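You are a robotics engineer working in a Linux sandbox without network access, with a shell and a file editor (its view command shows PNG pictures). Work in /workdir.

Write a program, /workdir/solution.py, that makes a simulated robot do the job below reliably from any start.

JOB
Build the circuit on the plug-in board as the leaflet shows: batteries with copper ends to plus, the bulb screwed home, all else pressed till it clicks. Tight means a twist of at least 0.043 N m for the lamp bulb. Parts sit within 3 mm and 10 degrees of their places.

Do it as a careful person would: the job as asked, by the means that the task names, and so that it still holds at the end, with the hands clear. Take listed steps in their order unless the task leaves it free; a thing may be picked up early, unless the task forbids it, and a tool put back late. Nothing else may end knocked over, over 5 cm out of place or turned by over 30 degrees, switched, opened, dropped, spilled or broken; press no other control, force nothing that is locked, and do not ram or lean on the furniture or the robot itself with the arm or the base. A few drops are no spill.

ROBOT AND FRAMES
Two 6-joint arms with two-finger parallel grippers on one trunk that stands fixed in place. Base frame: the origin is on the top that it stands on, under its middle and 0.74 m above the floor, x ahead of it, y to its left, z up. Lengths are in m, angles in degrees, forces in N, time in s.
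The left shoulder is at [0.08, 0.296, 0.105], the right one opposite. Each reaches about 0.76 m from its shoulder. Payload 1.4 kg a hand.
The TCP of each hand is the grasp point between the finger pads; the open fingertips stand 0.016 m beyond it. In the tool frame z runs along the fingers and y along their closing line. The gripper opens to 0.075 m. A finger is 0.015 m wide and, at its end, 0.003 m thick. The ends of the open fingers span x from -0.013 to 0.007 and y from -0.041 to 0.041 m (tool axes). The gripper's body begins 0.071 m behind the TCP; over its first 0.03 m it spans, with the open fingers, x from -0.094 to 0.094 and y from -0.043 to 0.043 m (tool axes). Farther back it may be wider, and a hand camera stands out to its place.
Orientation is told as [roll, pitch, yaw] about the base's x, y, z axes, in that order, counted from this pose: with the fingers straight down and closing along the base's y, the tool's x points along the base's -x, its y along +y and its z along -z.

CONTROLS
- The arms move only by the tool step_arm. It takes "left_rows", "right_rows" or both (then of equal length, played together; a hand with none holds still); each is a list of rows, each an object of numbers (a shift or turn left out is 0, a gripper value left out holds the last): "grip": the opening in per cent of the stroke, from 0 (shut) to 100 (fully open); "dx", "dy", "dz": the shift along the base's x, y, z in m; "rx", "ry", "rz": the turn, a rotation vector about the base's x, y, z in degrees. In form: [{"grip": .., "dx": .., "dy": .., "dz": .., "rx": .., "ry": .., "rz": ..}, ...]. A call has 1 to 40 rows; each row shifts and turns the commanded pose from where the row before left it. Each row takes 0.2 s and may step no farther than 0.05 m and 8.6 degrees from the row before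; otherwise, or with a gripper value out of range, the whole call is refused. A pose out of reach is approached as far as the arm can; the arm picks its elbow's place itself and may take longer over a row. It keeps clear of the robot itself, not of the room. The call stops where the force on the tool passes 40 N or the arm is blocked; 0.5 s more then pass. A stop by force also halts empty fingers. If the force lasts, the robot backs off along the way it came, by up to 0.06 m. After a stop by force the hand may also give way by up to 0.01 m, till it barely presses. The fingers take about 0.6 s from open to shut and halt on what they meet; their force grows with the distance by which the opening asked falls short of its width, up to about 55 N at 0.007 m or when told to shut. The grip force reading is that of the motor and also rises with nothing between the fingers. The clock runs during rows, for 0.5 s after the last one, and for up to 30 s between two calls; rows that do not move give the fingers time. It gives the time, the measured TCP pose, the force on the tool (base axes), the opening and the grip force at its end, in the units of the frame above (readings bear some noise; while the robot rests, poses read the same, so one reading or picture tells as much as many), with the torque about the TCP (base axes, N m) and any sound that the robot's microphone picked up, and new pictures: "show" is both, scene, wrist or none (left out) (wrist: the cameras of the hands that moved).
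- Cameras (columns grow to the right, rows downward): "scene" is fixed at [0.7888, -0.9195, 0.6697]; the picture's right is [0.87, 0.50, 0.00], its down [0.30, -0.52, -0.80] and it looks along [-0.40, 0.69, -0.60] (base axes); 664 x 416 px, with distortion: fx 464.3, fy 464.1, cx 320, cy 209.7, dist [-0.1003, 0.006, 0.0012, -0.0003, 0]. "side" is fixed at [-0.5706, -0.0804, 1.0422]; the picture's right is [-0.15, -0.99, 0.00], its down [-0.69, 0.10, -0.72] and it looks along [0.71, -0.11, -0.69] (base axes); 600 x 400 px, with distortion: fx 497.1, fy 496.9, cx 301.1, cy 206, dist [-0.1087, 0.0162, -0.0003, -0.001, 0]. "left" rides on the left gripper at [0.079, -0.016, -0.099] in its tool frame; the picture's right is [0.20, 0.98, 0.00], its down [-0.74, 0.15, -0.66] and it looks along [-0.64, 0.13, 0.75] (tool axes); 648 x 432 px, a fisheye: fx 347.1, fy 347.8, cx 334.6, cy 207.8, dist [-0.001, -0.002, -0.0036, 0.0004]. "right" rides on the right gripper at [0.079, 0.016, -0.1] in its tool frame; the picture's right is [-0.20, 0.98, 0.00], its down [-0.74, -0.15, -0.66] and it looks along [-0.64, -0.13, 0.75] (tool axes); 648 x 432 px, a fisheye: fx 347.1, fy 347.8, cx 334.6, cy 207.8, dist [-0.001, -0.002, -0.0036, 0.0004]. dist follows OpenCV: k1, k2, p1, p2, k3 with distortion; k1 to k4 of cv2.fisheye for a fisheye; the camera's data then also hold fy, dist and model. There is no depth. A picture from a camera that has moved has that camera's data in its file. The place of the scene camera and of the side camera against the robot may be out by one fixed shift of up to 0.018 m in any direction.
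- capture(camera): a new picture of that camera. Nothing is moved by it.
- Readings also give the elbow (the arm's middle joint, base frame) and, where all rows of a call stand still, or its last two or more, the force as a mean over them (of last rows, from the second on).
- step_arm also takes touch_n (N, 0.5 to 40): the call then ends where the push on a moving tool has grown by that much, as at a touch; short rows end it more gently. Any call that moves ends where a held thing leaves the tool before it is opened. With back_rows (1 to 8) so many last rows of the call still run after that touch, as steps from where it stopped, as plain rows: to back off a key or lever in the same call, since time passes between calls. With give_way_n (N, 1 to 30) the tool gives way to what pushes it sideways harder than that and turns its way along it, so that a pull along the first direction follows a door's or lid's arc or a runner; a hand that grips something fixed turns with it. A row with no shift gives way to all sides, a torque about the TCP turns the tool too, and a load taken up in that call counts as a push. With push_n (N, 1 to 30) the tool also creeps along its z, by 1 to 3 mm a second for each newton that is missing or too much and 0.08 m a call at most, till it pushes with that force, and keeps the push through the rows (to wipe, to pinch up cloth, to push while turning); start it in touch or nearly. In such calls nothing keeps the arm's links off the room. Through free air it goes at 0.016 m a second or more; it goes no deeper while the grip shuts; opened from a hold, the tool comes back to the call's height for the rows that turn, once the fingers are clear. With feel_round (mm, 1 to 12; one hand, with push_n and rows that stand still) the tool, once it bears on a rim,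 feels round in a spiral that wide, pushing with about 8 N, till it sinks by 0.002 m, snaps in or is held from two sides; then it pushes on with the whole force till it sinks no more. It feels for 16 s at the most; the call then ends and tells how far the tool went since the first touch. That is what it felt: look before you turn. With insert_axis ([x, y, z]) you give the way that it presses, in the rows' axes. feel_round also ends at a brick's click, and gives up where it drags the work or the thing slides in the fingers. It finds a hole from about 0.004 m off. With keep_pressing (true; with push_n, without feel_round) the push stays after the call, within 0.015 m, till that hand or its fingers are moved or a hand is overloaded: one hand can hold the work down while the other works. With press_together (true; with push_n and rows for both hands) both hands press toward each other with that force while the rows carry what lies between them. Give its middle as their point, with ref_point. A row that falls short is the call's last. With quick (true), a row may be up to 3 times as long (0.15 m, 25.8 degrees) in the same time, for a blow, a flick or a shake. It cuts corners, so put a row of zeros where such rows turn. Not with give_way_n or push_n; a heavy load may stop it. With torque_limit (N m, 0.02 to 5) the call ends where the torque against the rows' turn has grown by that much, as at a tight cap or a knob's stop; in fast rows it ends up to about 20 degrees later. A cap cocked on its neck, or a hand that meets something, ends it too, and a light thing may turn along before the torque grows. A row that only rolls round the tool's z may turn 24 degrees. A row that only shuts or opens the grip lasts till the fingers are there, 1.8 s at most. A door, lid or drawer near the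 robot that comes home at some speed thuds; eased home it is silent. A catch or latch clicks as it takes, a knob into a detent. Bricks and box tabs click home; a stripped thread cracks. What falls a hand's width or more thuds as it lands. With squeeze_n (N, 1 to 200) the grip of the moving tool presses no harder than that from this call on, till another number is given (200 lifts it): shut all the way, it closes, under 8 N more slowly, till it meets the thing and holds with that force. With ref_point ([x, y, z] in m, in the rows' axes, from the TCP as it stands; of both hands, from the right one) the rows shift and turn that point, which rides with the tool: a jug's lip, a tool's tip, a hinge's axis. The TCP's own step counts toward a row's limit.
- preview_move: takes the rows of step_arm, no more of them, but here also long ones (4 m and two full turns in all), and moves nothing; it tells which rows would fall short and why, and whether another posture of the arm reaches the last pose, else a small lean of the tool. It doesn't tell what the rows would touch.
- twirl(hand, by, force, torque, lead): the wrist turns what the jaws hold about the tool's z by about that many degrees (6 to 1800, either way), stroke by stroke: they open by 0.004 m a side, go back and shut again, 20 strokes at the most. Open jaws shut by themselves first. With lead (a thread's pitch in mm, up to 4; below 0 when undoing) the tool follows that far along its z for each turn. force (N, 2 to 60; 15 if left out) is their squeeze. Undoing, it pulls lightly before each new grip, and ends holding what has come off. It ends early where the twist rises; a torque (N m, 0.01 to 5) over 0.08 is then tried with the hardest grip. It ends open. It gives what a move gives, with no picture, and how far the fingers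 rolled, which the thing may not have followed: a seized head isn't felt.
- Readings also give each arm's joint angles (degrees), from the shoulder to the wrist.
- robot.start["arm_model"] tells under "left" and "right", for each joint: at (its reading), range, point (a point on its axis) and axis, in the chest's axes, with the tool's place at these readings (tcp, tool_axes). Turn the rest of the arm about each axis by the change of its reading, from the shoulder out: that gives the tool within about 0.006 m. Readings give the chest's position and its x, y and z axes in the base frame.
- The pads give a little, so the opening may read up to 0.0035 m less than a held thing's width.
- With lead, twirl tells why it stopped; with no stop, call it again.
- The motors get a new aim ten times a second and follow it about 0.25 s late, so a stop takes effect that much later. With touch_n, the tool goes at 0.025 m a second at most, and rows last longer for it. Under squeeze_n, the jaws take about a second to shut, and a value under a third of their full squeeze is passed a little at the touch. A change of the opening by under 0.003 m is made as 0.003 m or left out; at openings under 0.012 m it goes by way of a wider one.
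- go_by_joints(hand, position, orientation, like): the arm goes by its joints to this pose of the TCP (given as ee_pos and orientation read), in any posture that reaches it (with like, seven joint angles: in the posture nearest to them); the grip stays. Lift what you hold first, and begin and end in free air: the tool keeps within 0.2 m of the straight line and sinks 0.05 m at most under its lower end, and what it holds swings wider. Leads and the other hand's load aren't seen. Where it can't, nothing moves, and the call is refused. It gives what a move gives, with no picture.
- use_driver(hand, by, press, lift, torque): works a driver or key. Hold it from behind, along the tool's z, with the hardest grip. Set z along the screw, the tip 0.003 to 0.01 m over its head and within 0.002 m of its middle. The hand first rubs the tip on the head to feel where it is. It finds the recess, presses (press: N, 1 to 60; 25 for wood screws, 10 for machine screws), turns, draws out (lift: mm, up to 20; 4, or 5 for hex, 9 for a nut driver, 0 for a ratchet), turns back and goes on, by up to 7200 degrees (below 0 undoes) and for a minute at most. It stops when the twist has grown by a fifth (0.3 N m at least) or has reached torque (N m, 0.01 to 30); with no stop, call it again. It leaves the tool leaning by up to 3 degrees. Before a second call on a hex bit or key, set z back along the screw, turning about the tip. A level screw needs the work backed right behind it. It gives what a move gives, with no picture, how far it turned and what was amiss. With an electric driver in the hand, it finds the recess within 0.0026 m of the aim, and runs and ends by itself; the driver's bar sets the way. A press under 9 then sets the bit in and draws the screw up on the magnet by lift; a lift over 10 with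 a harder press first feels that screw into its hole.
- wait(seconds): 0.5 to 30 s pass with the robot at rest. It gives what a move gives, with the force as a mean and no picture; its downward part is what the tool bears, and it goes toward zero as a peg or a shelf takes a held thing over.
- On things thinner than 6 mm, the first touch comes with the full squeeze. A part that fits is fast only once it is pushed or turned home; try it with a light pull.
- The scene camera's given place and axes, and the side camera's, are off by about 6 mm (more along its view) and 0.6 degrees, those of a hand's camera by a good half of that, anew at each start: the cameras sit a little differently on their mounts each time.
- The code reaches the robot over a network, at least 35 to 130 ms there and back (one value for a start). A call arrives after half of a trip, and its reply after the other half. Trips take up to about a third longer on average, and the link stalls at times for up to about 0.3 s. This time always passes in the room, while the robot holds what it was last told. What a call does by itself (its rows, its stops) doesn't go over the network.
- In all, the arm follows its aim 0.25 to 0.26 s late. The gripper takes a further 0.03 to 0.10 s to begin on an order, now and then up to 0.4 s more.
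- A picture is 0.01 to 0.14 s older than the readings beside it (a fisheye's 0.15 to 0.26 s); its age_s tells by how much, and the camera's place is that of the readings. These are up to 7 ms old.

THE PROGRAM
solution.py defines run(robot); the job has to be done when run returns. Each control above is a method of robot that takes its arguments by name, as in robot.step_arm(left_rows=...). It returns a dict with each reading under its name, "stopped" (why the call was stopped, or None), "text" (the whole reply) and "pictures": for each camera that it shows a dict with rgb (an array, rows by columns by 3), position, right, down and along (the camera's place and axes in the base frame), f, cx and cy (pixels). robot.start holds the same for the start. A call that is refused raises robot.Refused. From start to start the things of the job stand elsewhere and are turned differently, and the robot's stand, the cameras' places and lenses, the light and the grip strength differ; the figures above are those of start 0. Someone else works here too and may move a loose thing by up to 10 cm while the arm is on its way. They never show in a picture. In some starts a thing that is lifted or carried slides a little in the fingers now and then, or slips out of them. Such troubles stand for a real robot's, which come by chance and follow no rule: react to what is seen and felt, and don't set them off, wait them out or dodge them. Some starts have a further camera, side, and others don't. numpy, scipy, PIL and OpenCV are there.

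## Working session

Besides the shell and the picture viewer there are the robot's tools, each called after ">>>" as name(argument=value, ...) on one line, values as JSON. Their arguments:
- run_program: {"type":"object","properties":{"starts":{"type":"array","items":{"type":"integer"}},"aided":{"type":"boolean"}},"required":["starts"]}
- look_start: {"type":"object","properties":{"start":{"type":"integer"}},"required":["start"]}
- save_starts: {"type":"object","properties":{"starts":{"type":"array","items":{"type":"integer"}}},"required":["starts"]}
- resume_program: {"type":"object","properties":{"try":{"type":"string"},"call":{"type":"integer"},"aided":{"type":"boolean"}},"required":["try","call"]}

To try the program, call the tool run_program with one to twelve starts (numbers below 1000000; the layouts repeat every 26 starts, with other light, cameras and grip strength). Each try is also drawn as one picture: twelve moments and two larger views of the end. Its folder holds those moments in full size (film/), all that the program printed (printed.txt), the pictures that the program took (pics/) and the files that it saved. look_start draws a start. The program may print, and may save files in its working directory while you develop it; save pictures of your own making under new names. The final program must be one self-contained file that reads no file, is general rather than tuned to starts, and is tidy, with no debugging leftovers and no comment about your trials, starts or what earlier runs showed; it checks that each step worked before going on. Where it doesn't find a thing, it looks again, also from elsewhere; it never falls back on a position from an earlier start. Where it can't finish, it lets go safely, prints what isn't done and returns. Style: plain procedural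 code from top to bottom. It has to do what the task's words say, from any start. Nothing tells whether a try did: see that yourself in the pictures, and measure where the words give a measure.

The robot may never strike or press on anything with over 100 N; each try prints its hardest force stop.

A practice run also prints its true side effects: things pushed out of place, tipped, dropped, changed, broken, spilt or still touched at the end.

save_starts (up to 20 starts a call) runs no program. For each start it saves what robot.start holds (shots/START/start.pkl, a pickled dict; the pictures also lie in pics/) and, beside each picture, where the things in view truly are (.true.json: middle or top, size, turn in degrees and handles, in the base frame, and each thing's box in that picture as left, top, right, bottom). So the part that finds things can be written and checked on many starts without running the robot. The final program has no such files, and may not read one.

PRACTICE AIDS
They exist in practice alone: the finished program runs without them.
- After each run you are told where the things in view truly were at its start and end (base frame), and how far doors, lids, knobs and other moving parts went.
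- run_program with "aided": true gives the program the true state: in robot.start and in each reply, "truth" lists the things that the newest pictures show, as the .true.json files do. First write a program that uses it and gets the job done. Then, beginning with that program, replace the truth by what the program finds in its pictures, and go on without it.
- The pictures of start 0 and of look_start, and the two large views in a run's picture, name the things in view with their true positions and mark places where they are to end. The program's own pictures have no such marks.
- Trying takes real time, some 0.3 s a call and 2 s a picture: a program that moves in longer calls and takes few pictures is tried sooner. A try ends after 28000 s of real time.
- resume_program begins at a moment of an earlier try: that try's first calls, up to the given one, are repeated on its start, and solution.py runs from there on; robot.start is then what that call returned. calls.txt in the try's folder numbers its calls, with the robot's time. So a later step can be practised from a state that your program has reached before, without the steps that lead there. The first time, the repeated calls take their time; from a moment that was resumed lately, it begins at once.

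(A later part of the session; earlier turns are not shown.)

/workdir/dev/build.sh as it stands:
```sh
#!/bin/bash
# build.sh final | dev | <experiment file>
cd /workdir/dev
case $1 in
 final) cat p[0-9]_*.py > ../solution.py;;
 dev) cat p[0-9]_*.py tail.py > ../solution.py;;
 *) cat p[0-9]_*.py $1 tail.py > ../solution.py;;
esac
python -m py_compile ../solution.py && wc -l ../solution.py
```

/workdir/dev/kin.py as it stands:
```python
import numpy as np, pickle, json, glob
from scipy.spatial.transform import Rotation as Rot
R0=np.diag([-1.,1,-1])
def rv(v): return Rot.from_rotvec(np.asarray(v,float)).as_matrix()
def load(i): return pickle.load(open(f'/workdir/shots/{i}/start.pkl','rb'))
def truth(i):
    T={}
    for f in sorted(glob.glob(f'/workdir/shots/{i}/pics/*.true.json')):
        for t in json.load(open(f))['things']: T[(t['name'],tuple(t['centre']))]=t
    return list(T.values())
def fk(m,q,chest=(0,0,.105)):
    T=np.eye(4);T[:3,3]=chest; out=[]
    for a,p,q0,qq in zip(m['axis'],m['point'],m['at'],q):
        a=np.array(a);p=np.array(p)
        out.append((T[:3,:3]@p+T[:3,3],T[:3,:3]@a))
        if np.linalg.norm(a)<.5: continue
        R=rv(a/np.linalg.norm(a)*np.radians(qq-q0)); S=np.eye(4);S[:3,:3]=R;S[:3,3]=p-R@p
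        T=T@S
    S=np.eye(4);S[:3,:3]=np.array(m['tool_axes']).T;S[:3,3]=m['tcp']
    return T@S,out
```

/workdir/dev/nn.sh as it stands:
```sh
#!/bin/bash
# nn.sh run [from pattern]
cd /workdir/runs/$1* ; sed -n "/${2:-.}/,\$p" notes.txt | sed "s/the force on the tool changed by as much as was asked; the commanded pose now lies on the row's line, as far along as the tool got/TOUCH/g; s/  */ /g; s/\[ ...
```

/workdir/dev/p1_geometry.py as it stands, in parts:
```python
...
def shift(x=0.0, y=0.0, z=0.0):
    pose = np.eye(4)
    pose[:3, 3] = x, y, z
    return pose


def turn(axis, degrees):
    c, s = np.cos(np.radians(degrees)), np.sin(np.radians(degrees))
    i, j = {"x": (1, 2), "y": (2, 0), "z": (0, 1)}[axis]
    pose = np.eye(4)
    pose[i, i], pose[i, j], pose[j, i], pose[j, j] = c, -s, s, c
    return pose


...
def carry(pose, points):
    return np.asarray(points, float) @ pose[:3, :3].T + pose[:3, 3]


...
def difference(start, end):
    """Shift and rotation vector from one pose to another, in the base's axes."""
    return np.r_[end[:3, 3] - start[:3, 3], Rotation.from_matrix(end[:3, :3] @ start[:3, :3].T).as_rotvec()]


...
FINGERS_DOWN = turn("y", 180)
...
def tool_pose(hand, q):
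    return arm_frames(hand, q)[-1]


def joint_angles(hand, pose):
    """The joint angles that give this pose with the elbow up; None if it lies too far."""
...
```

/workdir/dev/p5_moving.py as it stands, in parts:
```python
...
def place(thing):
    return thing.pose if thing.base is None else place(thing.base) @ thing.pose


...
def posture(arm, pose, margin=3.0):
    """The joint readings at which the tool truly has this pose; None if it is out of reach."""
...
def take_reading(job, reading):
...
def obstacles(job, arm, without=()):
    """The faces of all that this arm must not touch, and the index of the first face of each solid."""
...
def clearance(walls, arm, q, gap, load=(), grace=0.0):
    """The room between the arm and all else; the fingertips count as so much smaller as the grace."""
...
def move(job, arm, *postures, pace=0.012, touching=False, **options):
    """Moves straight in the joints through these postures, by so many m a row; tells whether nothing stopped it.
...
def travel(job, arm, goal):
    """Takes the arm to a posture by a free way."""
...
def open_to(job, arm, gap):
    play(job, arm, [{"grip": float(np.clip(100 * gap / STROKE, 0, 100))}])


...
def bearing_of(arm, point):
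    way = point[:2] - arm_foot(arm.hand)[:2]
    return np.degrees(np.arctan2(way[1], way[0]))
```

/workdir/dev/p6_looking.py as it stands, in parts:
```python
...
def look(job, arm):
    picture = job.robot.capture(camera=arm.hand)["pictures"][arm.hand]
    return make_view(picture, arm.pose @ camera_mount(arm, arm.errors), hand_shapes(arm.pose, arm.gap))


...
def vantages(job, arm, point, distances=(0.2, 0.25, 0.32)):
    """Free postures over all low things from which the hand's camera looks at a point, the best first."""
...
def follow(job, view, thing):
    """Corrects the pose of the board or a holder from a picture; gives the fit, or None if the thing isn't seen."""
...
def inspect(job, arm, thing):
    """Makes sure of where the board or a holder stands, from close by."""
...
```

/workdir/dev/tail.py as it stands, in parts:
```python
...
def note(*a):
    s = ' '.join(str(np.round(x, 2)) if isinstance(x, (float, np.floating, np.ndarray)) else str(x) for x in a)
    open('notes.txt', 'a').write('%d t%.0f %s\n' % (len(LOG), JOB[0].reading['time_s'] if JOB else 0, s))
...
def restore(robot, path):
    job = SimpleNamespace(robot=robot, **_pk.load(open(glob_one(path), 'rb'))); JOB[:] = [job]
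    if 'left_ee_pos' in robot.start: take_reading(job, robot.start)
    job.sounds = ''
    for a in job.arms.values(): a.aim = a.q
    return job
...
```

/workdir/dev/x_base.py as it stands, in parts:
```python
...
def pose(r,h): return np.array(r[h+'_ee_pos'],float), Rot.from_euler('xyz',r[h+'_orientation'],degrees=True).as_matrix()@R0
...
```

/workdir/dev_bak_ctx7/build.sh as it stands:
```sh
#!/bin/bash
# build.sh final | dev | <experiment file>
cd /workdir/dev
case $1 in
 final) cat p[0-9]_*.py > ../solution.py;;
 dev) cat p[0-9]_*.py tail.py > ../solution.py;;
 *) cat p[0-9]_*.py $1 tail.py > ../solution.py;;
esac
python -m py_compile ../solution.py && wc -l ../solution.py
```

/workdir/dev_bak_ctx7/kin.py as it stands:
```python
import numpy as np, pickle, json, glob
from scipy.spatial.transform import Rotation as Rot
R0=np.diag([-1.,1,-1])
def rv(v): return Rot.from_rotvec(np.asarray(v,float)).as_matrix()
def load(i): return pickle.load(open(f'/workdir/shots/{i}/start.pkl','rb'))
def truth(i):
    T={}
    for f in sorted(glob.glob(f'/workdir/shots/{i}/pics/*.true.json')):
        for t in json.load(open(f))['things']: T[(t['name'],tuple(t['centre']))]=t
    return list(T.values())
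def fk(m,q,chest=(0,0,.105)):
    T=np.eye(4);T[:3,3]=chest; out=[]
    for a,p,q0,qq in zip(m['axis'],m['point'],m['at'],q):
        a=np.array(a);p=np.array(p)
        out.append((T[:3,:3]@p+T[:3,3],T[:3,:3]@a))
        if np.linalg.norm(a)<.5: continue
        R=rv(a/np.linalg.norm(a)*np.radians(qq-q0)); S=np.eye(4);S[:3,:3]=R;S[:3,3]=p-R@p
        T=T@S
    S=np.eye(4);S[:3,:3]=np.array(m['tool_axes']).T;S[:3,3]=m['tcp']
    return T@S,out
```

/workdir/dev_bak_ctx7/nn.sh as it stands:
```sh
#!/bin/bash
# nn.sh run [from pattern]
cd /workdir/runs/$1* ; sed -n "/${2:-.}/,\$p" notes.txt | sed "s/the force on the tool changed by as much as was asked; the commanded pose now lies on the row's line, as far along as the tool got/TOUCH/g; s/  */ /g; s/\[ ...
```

View /workdir/v/a.jpg

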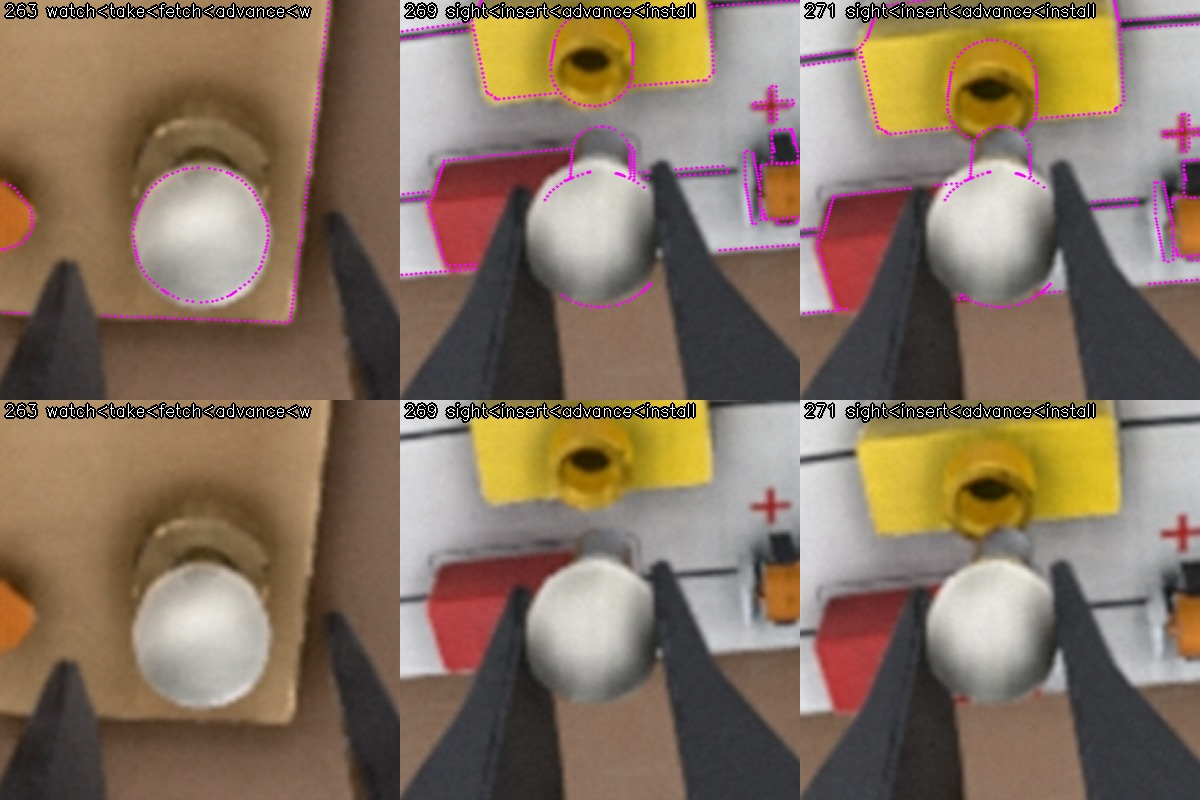

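```bash
cd /workdir/dev && cat > e11.py <<'EOF'


def run(robot):
    job = restore(robot, '011_start0/cp_survey.pkl'); arm = job.arms['right']
    def tell(tag, goal):
        r = job.reading
        note(tag, 'q-goal', arm.q - goal, 'mm', difference(tool_pose('right', goal), tool_pose('right', arm.q))[:3] * 1e3, 'F', np.array(r['right_force']))
    for base in (np.array([-25, 52, 45, 49, 76, -105.]), np.array([-20, 12, 105, 62, 90, 20.])):
        travel(job, arm, base); tell('arrive', base)
        for k in range(2): take_reading(job, robot.wait(seconds=1.0)); tell('wait', base)
        arm.aim = base
        for dz in (-0.006, -0.006, -0.003, -0.003, 0.003, 0.003, 0.006, 0.006):
            goal = joint_angles('right', shift(z=dz) @ tool_pose('right', arm.aim))
            move(job, arm, goal, touching=True); tell('step %.0f' % (dz * 1e3), goal)
            take_reading(job, robot.wait(seconds=1.0)); tell('   wait', goal)
EOF
./build.sh e11.py; python -c "
from kin import *
for t in truth(0):
    if 'bulb' in t['name'] or 'batt' in t['name'] or 'prop' in t['name']: print({k:v for k,v in t.items() if k!='box'})"
```

```text
1579 ../solution.py
{'name': 'battery', 'centre': [0.623, -0.493, 0.023], 'size': [0.048, 0.014, 0.014], 'yaw': -63.0, 'tilt': 9, 'foot_top_z': [0.015, 0.031]}
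{'name': 'battery', 'centre': [0.663, -0.473, 0.023], 'size': [0.048, 0.014, 0.014], 'yaw': -63.0, 'tilt': 9, 'foot_top_z': [0.015, 0.031]}
{'name': 'lamp bulb', 'centre': [0.212, 0.105, 0.03], 'size': [0.02, 0.019, 0.035], 'yaw': -38.0, 'tilt': 0, 'foot_top_z': [0.012, 0.047]}
{'name': 'toy propeller', 'centre': [0.249, 0.145, 0.023], 'size': [0.047, 0.052, 0.022], 'yaw': -38.0, 'tilt': 0, 'foot_top_z': [0.012, 0.034]}
{'name': 'bulb holder', 'centre': [0.234, 0.133, 0.011], 'size': [0.07, 0.11, 0.021], 'yaw': -38.0, 'tilt': 0, 'foot_top_z': [0.0, 0.021]}
```

>>> resume_program(try="011_start0", call=27)

```text
start 0: the program ran to its end; ended at 116 s after 38 calls; force stops 0; side effects: none; picture: runs/021_start0/film.png
truly, at the start (base frame, m): circuit board middle [0.374, -0.196, 0.02], turned -59.0 degrees; battery middle [0.623, -0.493, 0.023], turned -63.0 degrees; battery middle [0.663, -0.473, 0.023], turned -63.0 degrees; switch block middle [0.552, -0.417, 0.035], turned -45.0 degrees; link block middle [0.142, -0.126, 0.03], turned -47.0 degrees; lamp block middle [0.495, -0.36, 0.036], turned -45.0 degrees; motor block middle [0.127, -0.044, 0.048], turned -47.0 degrees; link block middle [0.552, -0.304, 0.03], turned -45.0 degrees; link block middle [0.609, -0.36, 0.03], turned -45.0 degrees; buzzer block middle [0.208, -0.064, 0.035], turned -47.0 degrees; lamp bulb middle [0.212, 0.105, 0.03], turned -38.0 degrees; toy propeller middle [0.249, 0.145, 0.023], turned -38.0 degrees; bulb holder middle [0.234, 0.133, 0.011], turned -38.0 degrees; leaflet middle [0.618, -0.042, 0.133], turned -37.0 degrees; small block holder middle [0.151, -0.07, 0.013], turned -47.0 degrees
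truly, at the end (base frame, m): circuit board middle [0.374, -0.196, 0.02], turned -59.0 degrees; battery middle [0.623, -0.493, 0.023], turned -63.0 degrees; battery middle [0.663, -0.473, 0.023], turned -63.0 degrees; switch block middle [0.552, -0.417, 0.035], turned -45.0 degrees; link block middle [0.142, -0.126, 0.03], turned -47.0 degrees; lamp block middle [0.495, -0.36, 0.036], turned -45.0 degrees; motor block middle [0.127, -0.044, 0.048], turned -47.0 degrees; link block middle [0.552, -0.304, 0.03], turned -45.0 degrees; link block middle [0.609, -0.36, 0.03], turned -45.0 degrees; buzzer block middle [0.208, -0.064, 0.035], turned -47.0 degrees; lamp bulb middle [0.212, 0.105, 0.03], turned -38.0 degrees; toy propeller middle [0.249, 0.145, 0.023], turned -38.0 degrees; large block holder middle [0.552, -0.36, 0.013], turned -45.0 degrees; battery holder middle [0.642, -0.484, 0.011], turned -63.0 degrees; small block holder middle [0.151, -0.07, 0.013], turned -47.0 degrees; leaflet middle [0.618, -0.042, 0.133], turned -37.0 degrees
calls 39 pics 0 real 38 cpu 0
```

```bash
cd /workdir/dev && ./nn.sh 021 . 130 | cut -d' ' -f3-
```

```text
arrive q-goal [0.23 0.37 -0.97 0.58 0.24 0.14] mm [1.39 1.29 1.25] F [-10.9 5.9 -3. ]
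wait q-goal [0.25 0.22 -0.73 0.38 0.23 0.19] mm [1.49 1.59 1.65] F [-1.8 1.4 0.8]
wait q-goal [0.25 0.22 -0.73 0.38 0.23 0.19] mm [1.49 1.59 1.65] F [-2.3 1.8 -1.3]
step -6 q-goal [0.27 0.47 -1.02 0.53 0.26 0.18] mm [1.89 1.49 0.75] F [1.3 -0.4 -0.5]
wait q-goal [0.27 0.46 -0.99 0.5 0.26 0.18] mm [1.89 1.49 0.65] F [0.9 -0.1 -0.4]
step -6 q-goal [0.27 0.68 -1.22 0.69 0.37 0.22] mm [1.79 1.19 -0.55] F [-4. 2.2 -1. ]
wait q-goal [0.27 0.66 -1.26 0.77 0.31 0.13] mm [1.79 1.39 -0.25] F [1.3 0.1 0.1]
step -3 q-goal [0.25 0.64 -0.8 0.43 0.3 0.23] mm [1.39 1.29 -2.45] F [2.6 -1.5 0.3]
wait q-goal [0.24 0.61 -0.68 0.35 0.3 0.22] mm [1.29 1.29 -2.65] F [2.6 -1.7 0.3]
step -3 q-goal [0.24 0.66 -0.85 0.46 0.3 0.22] mm [1.39 1.19 -2.35] F [2.3 0.4 0.2]
wait q-goal [0.24 0.66 -0.87 0.49 0.3 0.22] mm [1.39 1.19 -2.25] F [2.4 -0.2 -0.1]
step 3 q-goal [0.17 0.62 -0.53 0.2 0.26 0.16] mm [1.09 0.69 -3.45] F [0.3 0.5 -0.5]
wait q-goal [0.2 0.62 -0.56 0.22 0.28 0.19] mm [1.19 0.89 -3.35] F [-1. 0.3 -0.7]
step 3 q-goal [0.22 0.52 -0.35 -0.11 0.32 0.2 ] mm [1.69 0.79 -2.85] F [-1.6 1.2 -1.3]
wait q-goal [0.21 0.54 -0.41 -0.07 0.31 0.19] mm [1.69 0.69 -2.75] F [-1. 1.6 -0.5]
step 6 q-goal [0.22 0.36 -0.5 0. 0.28 0.1 ] mm [1.89 0.79 -0.35] F [0.3 1. 0. ]
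wait q-goal [0.22 0.36 -0.5 0. 0.28 0.1 ] mm [1.89 0.79 -0.35] F [0.1 0.1 -0.7]
step 6 q-goal [0.21 0.02 -0.25 -0.12 0.31 0.09] mm [1.59 0.79 1.85] F [-1.9 1.1 -0.4]
wait q-goal [0.2 0.04 -0.29 -0.11 0.3 0.08] mm [1.59 0.69 1.85] F [-2.4 1.4 -0.4]
arrive q-goal [-0.08 0.61 -0.92 0.45 -0.01 -0.28] mm [2.06 -1.35 0.82] F [-0.6 0. -0.3]
wait q-goal [-0.07 0.63 -0.95 0.46 -0.01 -0.28] mm [2.16 -1.35 0.82] F [-0.3 0.1 -0.1]
wait q-goal [-0.07 0.63 -0.95 0.46 -0.01 -0.28] mm [2.16 -1.35 0.82] F [-0.2 -0.4 -0.5]
step -6 q-goal [-0.15 0.33 -1.06 0.75 -0.07 -0.35] mm [1.76 -1.45 2.82] F [-0.9 0.4 0.1]
wait q-goal [-0.13 0.32 -1.05 0.75 -0.07 -0.33] mm [1.76 -1.35 2.82] F [-0.5 -0.9 0.5]
step -6 q-goal [-0.04 0.05 -0.8 0.58 -0. -0.24] mm [1.56 -0.95 3.02] F [-0.4 0.3 0. ]
wait q-goal [-0.04 0.06 -0.79 0.56 -0. -0.24] mm [1.56 -0.95 2.92] F [-0.4 -0.9 0.1]
step -3 q-goal [-0.01 0.14 -0.94 0.63 -0. -0.21] mm [2.06 -0.95 3.12] F [-0.6 0.6 0.5]
wait q-goal [-0.02 0.12 -0.91 0.62 -0. -0.22] mm [1.96 -0.95 3.12] F [-0.6 -0.4 0.8]
step -3 q-goal [0.1 -0.01 -0.71 0.55 -0. -0.2 ] mm [1.56 -0.15 2.92] F [-0.4 0. -0.4]
wait q-goal [0.12 -0.02 -0.7 0.55 -0. -0.18] mm [1.56 -0.05 2.92] F [-0.6 -1.2 0.8]
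step 3 q-goal [0.07 0.26 -0.41 0.29 -0.01 -0.13] mm [0.76 0.05 0.42] F [-0.9 -0.3 -0.6]
wait q-goal [0.07 0.26 -0.41 0.29 -0.01 -0.13] mm [0.76 0.05 0.42] F [-1.8 0.5 -0.6]
step 3 q-goal [0.07 0.37 -0.3 0.08 -0.01 -0.13] mm [0.96 -0.05 -0.58] F [0.1 0.1 -0.2]
wait q-goal [0.07 0.37 -0.3 0.08 -0.01 -0.13] mm [0.96 -0.05 -0.58] F [0.5 0.7 -0.6]
step 6 q-goal [0.18 0.63 -0.37 0.11 0.02 -0.02] mm [1.16 0.45 -1.48] F [-0.3 -0.8 -0.8]
wait q-goal [0.14 0.62 -0.36 0.08 -0.08 -0.07] mm [1.26 0.45 -1.48] F [0.1 -0.6 -0.8]
step 6 q-goal [0.12 0.57 -0.51 0.27 -0.08 -0.08] mm [1.26 0.35 -0.58] F [-0.5 0.8 -0.2]
wait q-goal [0.12 0.57 -0.53 0.3 -0.08 -0.08] mm [1.26 0.35 -0.48] F [1. -0.6 -1.1]
```

```bash
cd /workdir/dev && cat > e12.py <<'EOF'


def run(robot):
    job = restore(robot, '020_start0/cp_step9.pkl'); arm = job.arms['right']
    bulb = [t for t in job.things if t.kind == 'bulb'][0]; holder = bulb.base
    inspect(job, arm, holder)
    walls = obstacles(job, arm); n = 0
    for kind in ('bulb', 'propeller'):
        part = [t for t in job.things if t.kind == kind][0]; p = carry(place(part), (0, 0, 0.015)); k = 0
        for side in (0, -40, 40, -80, 80):
            tool = shift(*p) @ turn('z', bearing_of(arm, p) + side) @ turn('y', -38) @ FINGERS_DOWN @ shift(z=-0.04)
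            q = posture(arm, tool)
            if q is not None and clearance(walls, arm, q, 0.075) > 0.008 and k < 2:
                open_to(job, arm, 0.075); travel(job, arm, q); follow(job, look(job, arm), holder); k += 1
    travel(job, arm, vantages(job, arm, holder.pose[:3, 3])[0])
EOF
./build.sh e12.py; grep -n "" ../runs/020_start0/calls.txt | sed -n '280,286p'
```

```text
1579 ../solution.py
280:280 401.3 s step_arm
281:281 402.6 s step_arm
282:282 403.6 s step_arm
283:283 405.6 s step_arm
284:284 410.1 s step_arm
285:285 410.3 s capture
286:286 412.6 s step_arm
```

```bash
cd /workdir; ls dev; wc -l dev/p[0-9]_*.py
```

```text
__pycache__
ba.py
build.sh
cal6.py
cam.py
dv.py
e1.py
e10.py
e11.py
e12.py
e2.py
e3.py
e4.py
e5.py
e6.py
e7.py
e8.py
e9.py
ebase.py
em.py
kin.py
nn.sh
p1_geometry.py
p2_shapes.py
p3_vision.py
p4_finding.py
p5_moving.py
p6_looking.py
p7_gripping.py
p8_handling.py
p9_job.py
resume.py
resume.txt
t1.py
t10.py
t11.py
t12.py
t13.py
t14.py
t15.py
t16.py
t17.py
t18.py
t19.py
t2.py
t20.py
t21.py
t22.py
t23.py
t24.py
t25.py
t26.py
t27.py
t28.py
t29.py
t3.py
t30.py
t31.py
t32.py
t33.py
t4.py
t5.py
t6.py
t7.py
t8.py
t9.py
tail.py
v.py
wraps.py
x_base.py
x_two.py
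  135 dev/p1_geometry.py
  121 dev/p2_shapes.py
  197 dev/p3_vision.py
  108 dev/p4_finding.py
  268 dev/p5_moving.py
  292 dev/p6_looking.py
  100 dev/p7_gripping.py
  209 dev/p8_handling.py
   69 dev/p9_job.py
 1499 total
```

```bash
cd /workdir/dev; cat p1_*.py p2_*.py
```

```text
"""Builds the plug-in circuit of the leaflet.

Every thing is modelled by convex solids.  Its pose is found by fitting the outlines of these solids to the
pictures.  The arm is calibrated on the board, and each grip and each insertion is aimed with the hand's camera.
Poses are 4 x 4 matrices in the base frame; lengths are in m and angles in degrees unless a comment says otherwise.
"""
from itertools import chain, product
from types import SimpleNamespace

import cv2
import numpy as np
from scipy.ndimage import distance_transform_edt
from scipy.optimize import least_squares
from scipy.spatial import ConvexHull
from scipy.spatial.transform import Rotation


class Trouble(Exception):
    """A step that can't be finished."""


# ---------------------------------------------------------------- poses

def shift(x=0.0, y=0.0, z=0.0):
    pose = np.eye(4)
    pose[:3, 3] = x, y, z
    return pose


def turn(axis, degrees):
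    c, s = np.cos(np.radians(degrees)), np.sin(np.radians(degrees))
    i, j = {"x": (1, 2), "y": (2, 0), "z": (0, 1)}[axis]
    pose = np.eye(4)
    pose[i, i], pose[i, j], pose[j, i], pose[j, j] = c, -s, s, c
    return pose


def inverse(pose):
    out = np.eye(4)
    out[:3, :3] = pose[:3, :3].T
    out[:3, 3] = -pose[:3, :3].T @ pose[:3, 3]
    return out


def carry(pose, points):
    return np.asarray(points, float) @ pose[:3, :3].T + pose[:3, 3]


def from_vector(vector):
    """The pose of a shift (m) and a rotation vector (rad)."""
    pose = shift(*vector[:3])
    pose[:3, :3] = cv2.Rodrigues(np.array(vector[3:6], float))[0]
    return pose


def to_vector(pose):
    return np.r_[pose[:3, 3], Rotation.from_matrix(pose[:3, :3]).as_rotvec()]


def difference(start, end):
    """Shift and rotation vector from one pose to another, in the base's axes."""
    return np.r_[end[:3, 3] - start[:3, 3], Rotation.from_matrix(end[:3, :3] @ start[:3, :3].T).as_rotvec()]


def nudged(pose, step):
    """The pose after a step as given by difference()."""
    out = from_vector(np.r_[0, 0, 0, step[3:]]) @ pose
    out[:3, 3] = pose[:3, 3] + step[:3]
    return out


def apart(a, b):
    """Distance and angle between two poses."""
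    step = difference(a, b)
    return np.linalg.norm(step[:3]), np.degrees(np.linalg.norm(step[3:]))


def heading(pose):
    return np.degrees(np.arctan2(pose[1, 0], pose[0, 0]))


def spread(x, y, z, about_x, about_y, about_z):
    """Standard deviations of a pose, from mm and degrees."""
    return np.r_[np.array([x, y, z]) / 1000, np.radians([about_x, about_y, about_z])]


# ---------------------------------------------------------------- the arm

SIDE = {"left": 1.0, "right": -1.0}
JOINT_LOW = np.array([-148.0, -88, 2, -88, 2, -118])
JOINT_HIGH = np.array([173.0, 118, 175, 88, 178, 118])
UPPER_ARM, FOREARM, WRIST, WRIST_TO_TCP = 0.264, (0.245, 0.06), 0.074, (0.044, 0.0, 0.1663)
FINGERS_DOWN = turn("y", 180)
STROKE = 0.075


def arm_foot(hand):
    return np.array([0.06, 0.3 * SIDE[hand], 0.105])


def arm_frames(hand, q):
    """Frames of the shoulder, the elbow, the forearm's end, the wrist and the TCP."""
    s = -SIDE[hand]
    shoulder = shift(*arm_foot(hand)) @ turn("z", s * q[0]) @ shift(0.02) @ turn("y", q[1])
    elbow = shoulder @ shift(z=UPPER_ARM) @ turn("y", q[2] - 90)
    forearm = elbow @ shift(FOREARM[0], 0, FOREARM[1]) @ turn("y", q[3])
    wrist = forearm @ shift(WRIST) @ turn("z", s * (90 - q[4]))
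    return shoulder, elbow, forearm, wrist, wrist @ turn("x", s * q[5]) @ turn("y", 90) @ shift(*WRIST_TO_TCP)


def tool_pose(hand, q):
    return arm_frames(hand, q)[-1]


def joint_angles(hand, pose):
    """The joint angles that give this pose with the elbow up; None if it lies too far."""
    s = -SIDE[hand]
    wrist = carry(pose, -np.array(WRIST_TO_TCP)) - arm_foot(hand)
    bearing = np.degrees(np.arctan2(wrist[1], wrist[0]))
    local = turn("z", -bearing) @ pose
    pitch = np.degrees(np.arctan2(-local[2, 2], local[0, 2]))
    swing = np.degrees(np.arcsin(np.clip(local[1, 2], -1, 1)))
    rest = turn("z", -swing) @ turn("y", -pitch) @ local
    roll = np.degrees(np.arctan2(rest[2, 1], rest[1, 1]))
    out = np.hypot(wrist[0], wrist[1]) - 0.02 - WRIST * np.cos(np.radians(pitch))
    up = wrist[2] + WRIST * np.sin(np.radians(pitch))
    forearm = np.hypot(*FOREARM)
    cosine = (out * out + up * up - UPPER_ARM ** 2 - forearm ** 2) / (2 * UPPER_ARM * forearm)
    if abs(cosine) > 1:
        return None
    bend = np.arccos(cosine)
    lift = np.degrees(np.arctan2(out, up) - np.arctan2(forearm * np.sin(bend), UPPER_ARM + forearm * cosine))
    elbow = np.degrees(bend + np.arctan2(FOREARM[1], FOREARM[0]))
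    return np.array([s * bearing, lift, elbow, pitch - lift - elbow + 90, 90 - s * swing, s * roll])


# ---------------------------------------------------------------- the shapes of things (sizes in mm)

COLOURS = {"table": (130, 104, 86), "wood": (158, 126, 86), "white": (236, 237, 240), "black": (48, 48, 48),
           "brass": (195, 165, 105), "gold": (150, 115, 25), "steel": (145, 145, 148), "glass": (205, 200, 190),
           "red": (150, 46, 44), "yellow": (172, 146, 29), "green": (45, 95, 38), "blue": (35, 63, 122),
           "teal": (46, 124, 130), "copper": (197, 122, 55), "orange": (170, 92, 29), "hand": (52, 50, 50),
           "paper": (205, 205, 203)}


def solid(points, colour, printed=False, gloss=0.0):
    """A convex solid round these points.

    A printed one is seen but is in nobody's way.  Faces seen at a cosine under gloss mirror what lies behind them.
    """
    points = np.array(points, float) / 1000
    hull = ConvexHull(points)
    ends, sides = [], []
    for face, neighbours in enumerate(hull.neighbors):
        for corner, other in enumerate(neighbours):
            if other > face and hull.equations[face, :3] @ hull.equations[other, :3] < 0.9999:
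                ends.append(points[np.delete(hull.simplices[face], corner)])
                sides.append(hull.equations[[face, other], :3])
    middle = (points.min(0) + points.max(0)) / 2
    planes = hull.equations[np.unique(hull.equations.round(6) + 0.0, axis=0, return_index=True)[1]]
    return SimpleNamespace(planes=planes, ends=np.array(ends), sides=np.array(sides), colour=colour, printed=printed,
                           gloss=gloss, corners=points[hull.vertices], middle=middle, width=np.median(np.ptp(points, axis=0)),
                           radius=np.linalg.norm(points - middle, axis=1).max())


def box(length, width, low, high, colour, x=0, y=0, printed=False):
    return solid([(x + a * length / 2, y + b * width / 2, z) for a in (-1, 1) for b in (-1, 1) for z in (low, high)],
                 colour, printed)


def lathe(profile, colour, x=0, y=0, lying=False, printed=False):
    """A round solid from (diameter, height) pairs, about z or, lying, about x."""
    angles = np.radians(np.arange(0, 360, 18))
    points = np.array([(x + d / 2 * np.cos(a), y + d / 2 * np.sin(a), z) for d, z in profile for a in angles])
    return solid(points[:, [2, 0, 1]] if lying else points, colour, printed)


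def rod(diameter, low, high, colour, **where):
    return lathe([(diameter, low), (diameter, high)], colour, **where)


BOARD_TOP, HOLDER_TOP, TRAY_TOP, BODY = 22, 26, 12, 19.5
SOCKETS = [(68, 69), (48, 23), (-48, 23), (48, -23), (-48, -23), (48, -69), (-48, -69)]
CLIPS = [(-74, 69), (-12, 69)]


def board_shape():
    top = BOARD_TOP
    shape = [box(240, 190, top - 15, top, "white"), box(236, 186, 0, top - 15, "black")]
    wires = [(2, 140, x, 0) for x in (-108, 108)] + [(30, 2, 35, 69), (22, 2, 97, 69)]
    wires += [(length, 2, x, y) for y in (23, -23, -69) for length, x in ((42, -87), (60, 0), (42, 87))]
    shape += [box(length, width, top, top + 0.02, "black", x, y, True) for length, width, x, y in wires]
    for x, y in SOCKETS:
        for end in (-15, 15):
            shape.append(rod(9.6, top, top + 0.04, "brass", x=x + end, y=y, printed=True))
            shape.append(rod(3.4, top, top + 0.06, "black", x=x + end, y=y, printed=True))
    for x, y in CLIPS:
        shape += [box(a, b, top, top + 0.02, "red", x + 20, y - 18, True) for a, b in ((10, 1.6), (1.6, 10))]
        shape.append(box(10, 1.6, top, top + 0.02, "black", x - 20, y - 18, True))
        for end in (-1, 1):
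            shape.append(box(5, 21, top, top + 4.4, "black", x + 18 * end, y))
            shape += [box(5, 3, top, top + 11, "black", x + 18 * end, y + side) for side in (-9, 9)]
            shape.append(box(2, 10, top, top + 17.5, "steel", x + 26.5 * end, y))
    return shape


def block_shape(colour, *on_top):
    corners = np.array([(a, b, c) for a in (-1, 1) for b in (-1, 1) for c in (-1, 1)])
    bevelled = [corners * ((25, 11, BODY / 2) - 1.8 * (1 - face)) + (0, 0, BODY / 2) for face in np.eye(3)]
    return [solid(np.vstack(bevelled), colour, gloss=0.2), *on_top, *(rod(4, -12, 0, "brass", x=x) for x in (-15, 15))]


def propeller_shape():
    rim = [(6, 2), (13.5, 6.2), (21, 8.8), (26, 5.7), (28, 1.8)]
    blade = [(x, side * y, z + 0.3 * side * y) for x, y in rim for side in (-1, 1) for z in (4.5, 5.5)]
    return [rod(14.5, 0, 21.2, "orange")] + [solid(carry(turn("z", a), blade), "orange") for a in (0, 120, 240)]


def bulb_shape():
    glass = [(20.6 * np.cos(a), 25.2 + 10.3 * np.sin(a)) for a in np.radians(np.arange(-80, 81, 20))]
    return [lathe(glass + [(10, 14)], "glass"), rod(10, 0, 14, "steel")]


SHAPES = {
    "board": board_shape(),
    "leaflet": [solid([(x, y, z) for x in (-210, 210) for y, z in ((-96, 0), (90, 265), (-92, 0), (94, 263))], "paper")],
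    "large holder": [box(144, 144, 0, HOLDER_TOP, "wood")],
    "small holder": [box(144, 144, 0, HOLDER_TOP, "wood")],
    "battery holder": [box(70, 90, 0, TRAY_TOP, "wood")] + [box(5, 22, TRAY_TOP, 21, "wood", x, y)
                                                            for x in (-16, 16) for y in (-22, 22)],
    "bulb holder": [box(70, 110, 0, TRAY_TOP, "wood"), rod(22, TRAY_TOP, 21, "wood", y=-36)],
    "switch": block_shape("red", rod(16.4, BODY, 22.5, "steel"), rod(11.2, BODY, 28.4, "black")),
    "lamp": block_shape("yellow", rod(16.6, BODY, 30.5, "gold")),
    "motor": block_shape("blue", rod(19.6, BODY, 43, "steel"), rod(3.2, 43, 56, "steel")),
    "buzzer": block_shape("green", rod(19.6, BODY, 28.2, "black"), rod(3.8, 28.2, 28.5, "steel", printed=True)),
    "link": block_shape("black", box(35.6, 4.2, BODY, BODY + 0.4, "gold", printed=True)),
    "battery": [rod(13.5, -24, 11, "teal", lying=True), rod(13.5, 11, 24, "copper", lying=True)],
    "bulb": bulb_shape(),
    "propeller": propeller_shape(),
}

SEATS = {"large holder": [("lamp", -40, -40, 26), ("switch", 40, -40, 26), ("link", -40, 40, 26), ("link", 40, 40, 26)],
         "small holder": [("motor", -35, 0, 26), ("link", 35, -45, 26), ("buzzer", 35, 45, 26)],
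         "battery holder": [("battery", 0, -21, 23), ("battery", 0, 23, 23)],
         "bulb holder": [("bulb", 0, -36, 12), ("propeller", 0, 18, 12)], "board": [], "leaflet": []}

FINGER = [[(x, y, z) for z, near, far, thick in levels for x in (near, far) for y in (0, thick)]
          for levels in ([(15.5, 6, -4, 2), (-10, 7, -21, 7)], [(-10, 7, -21, 7), (-51, 7, -47, 25), (-68, 7, -47, 25)])]
FINGERS = {side: [solid(np.array(part) * (1, side, 1), "hand") for part in FINGER] for side in (-1, 1)}
PALM = [box(66, 130, -110, -62, "hand", x=-25)]


def hand_shapes(tool, gap):
    """The gripper as a list of (pose, shape)."""
    return [(tool @ shift(y=side * gap / 2), FINGERS[side]) for side in (-1, 1)] + [(tool, PALM)]
```

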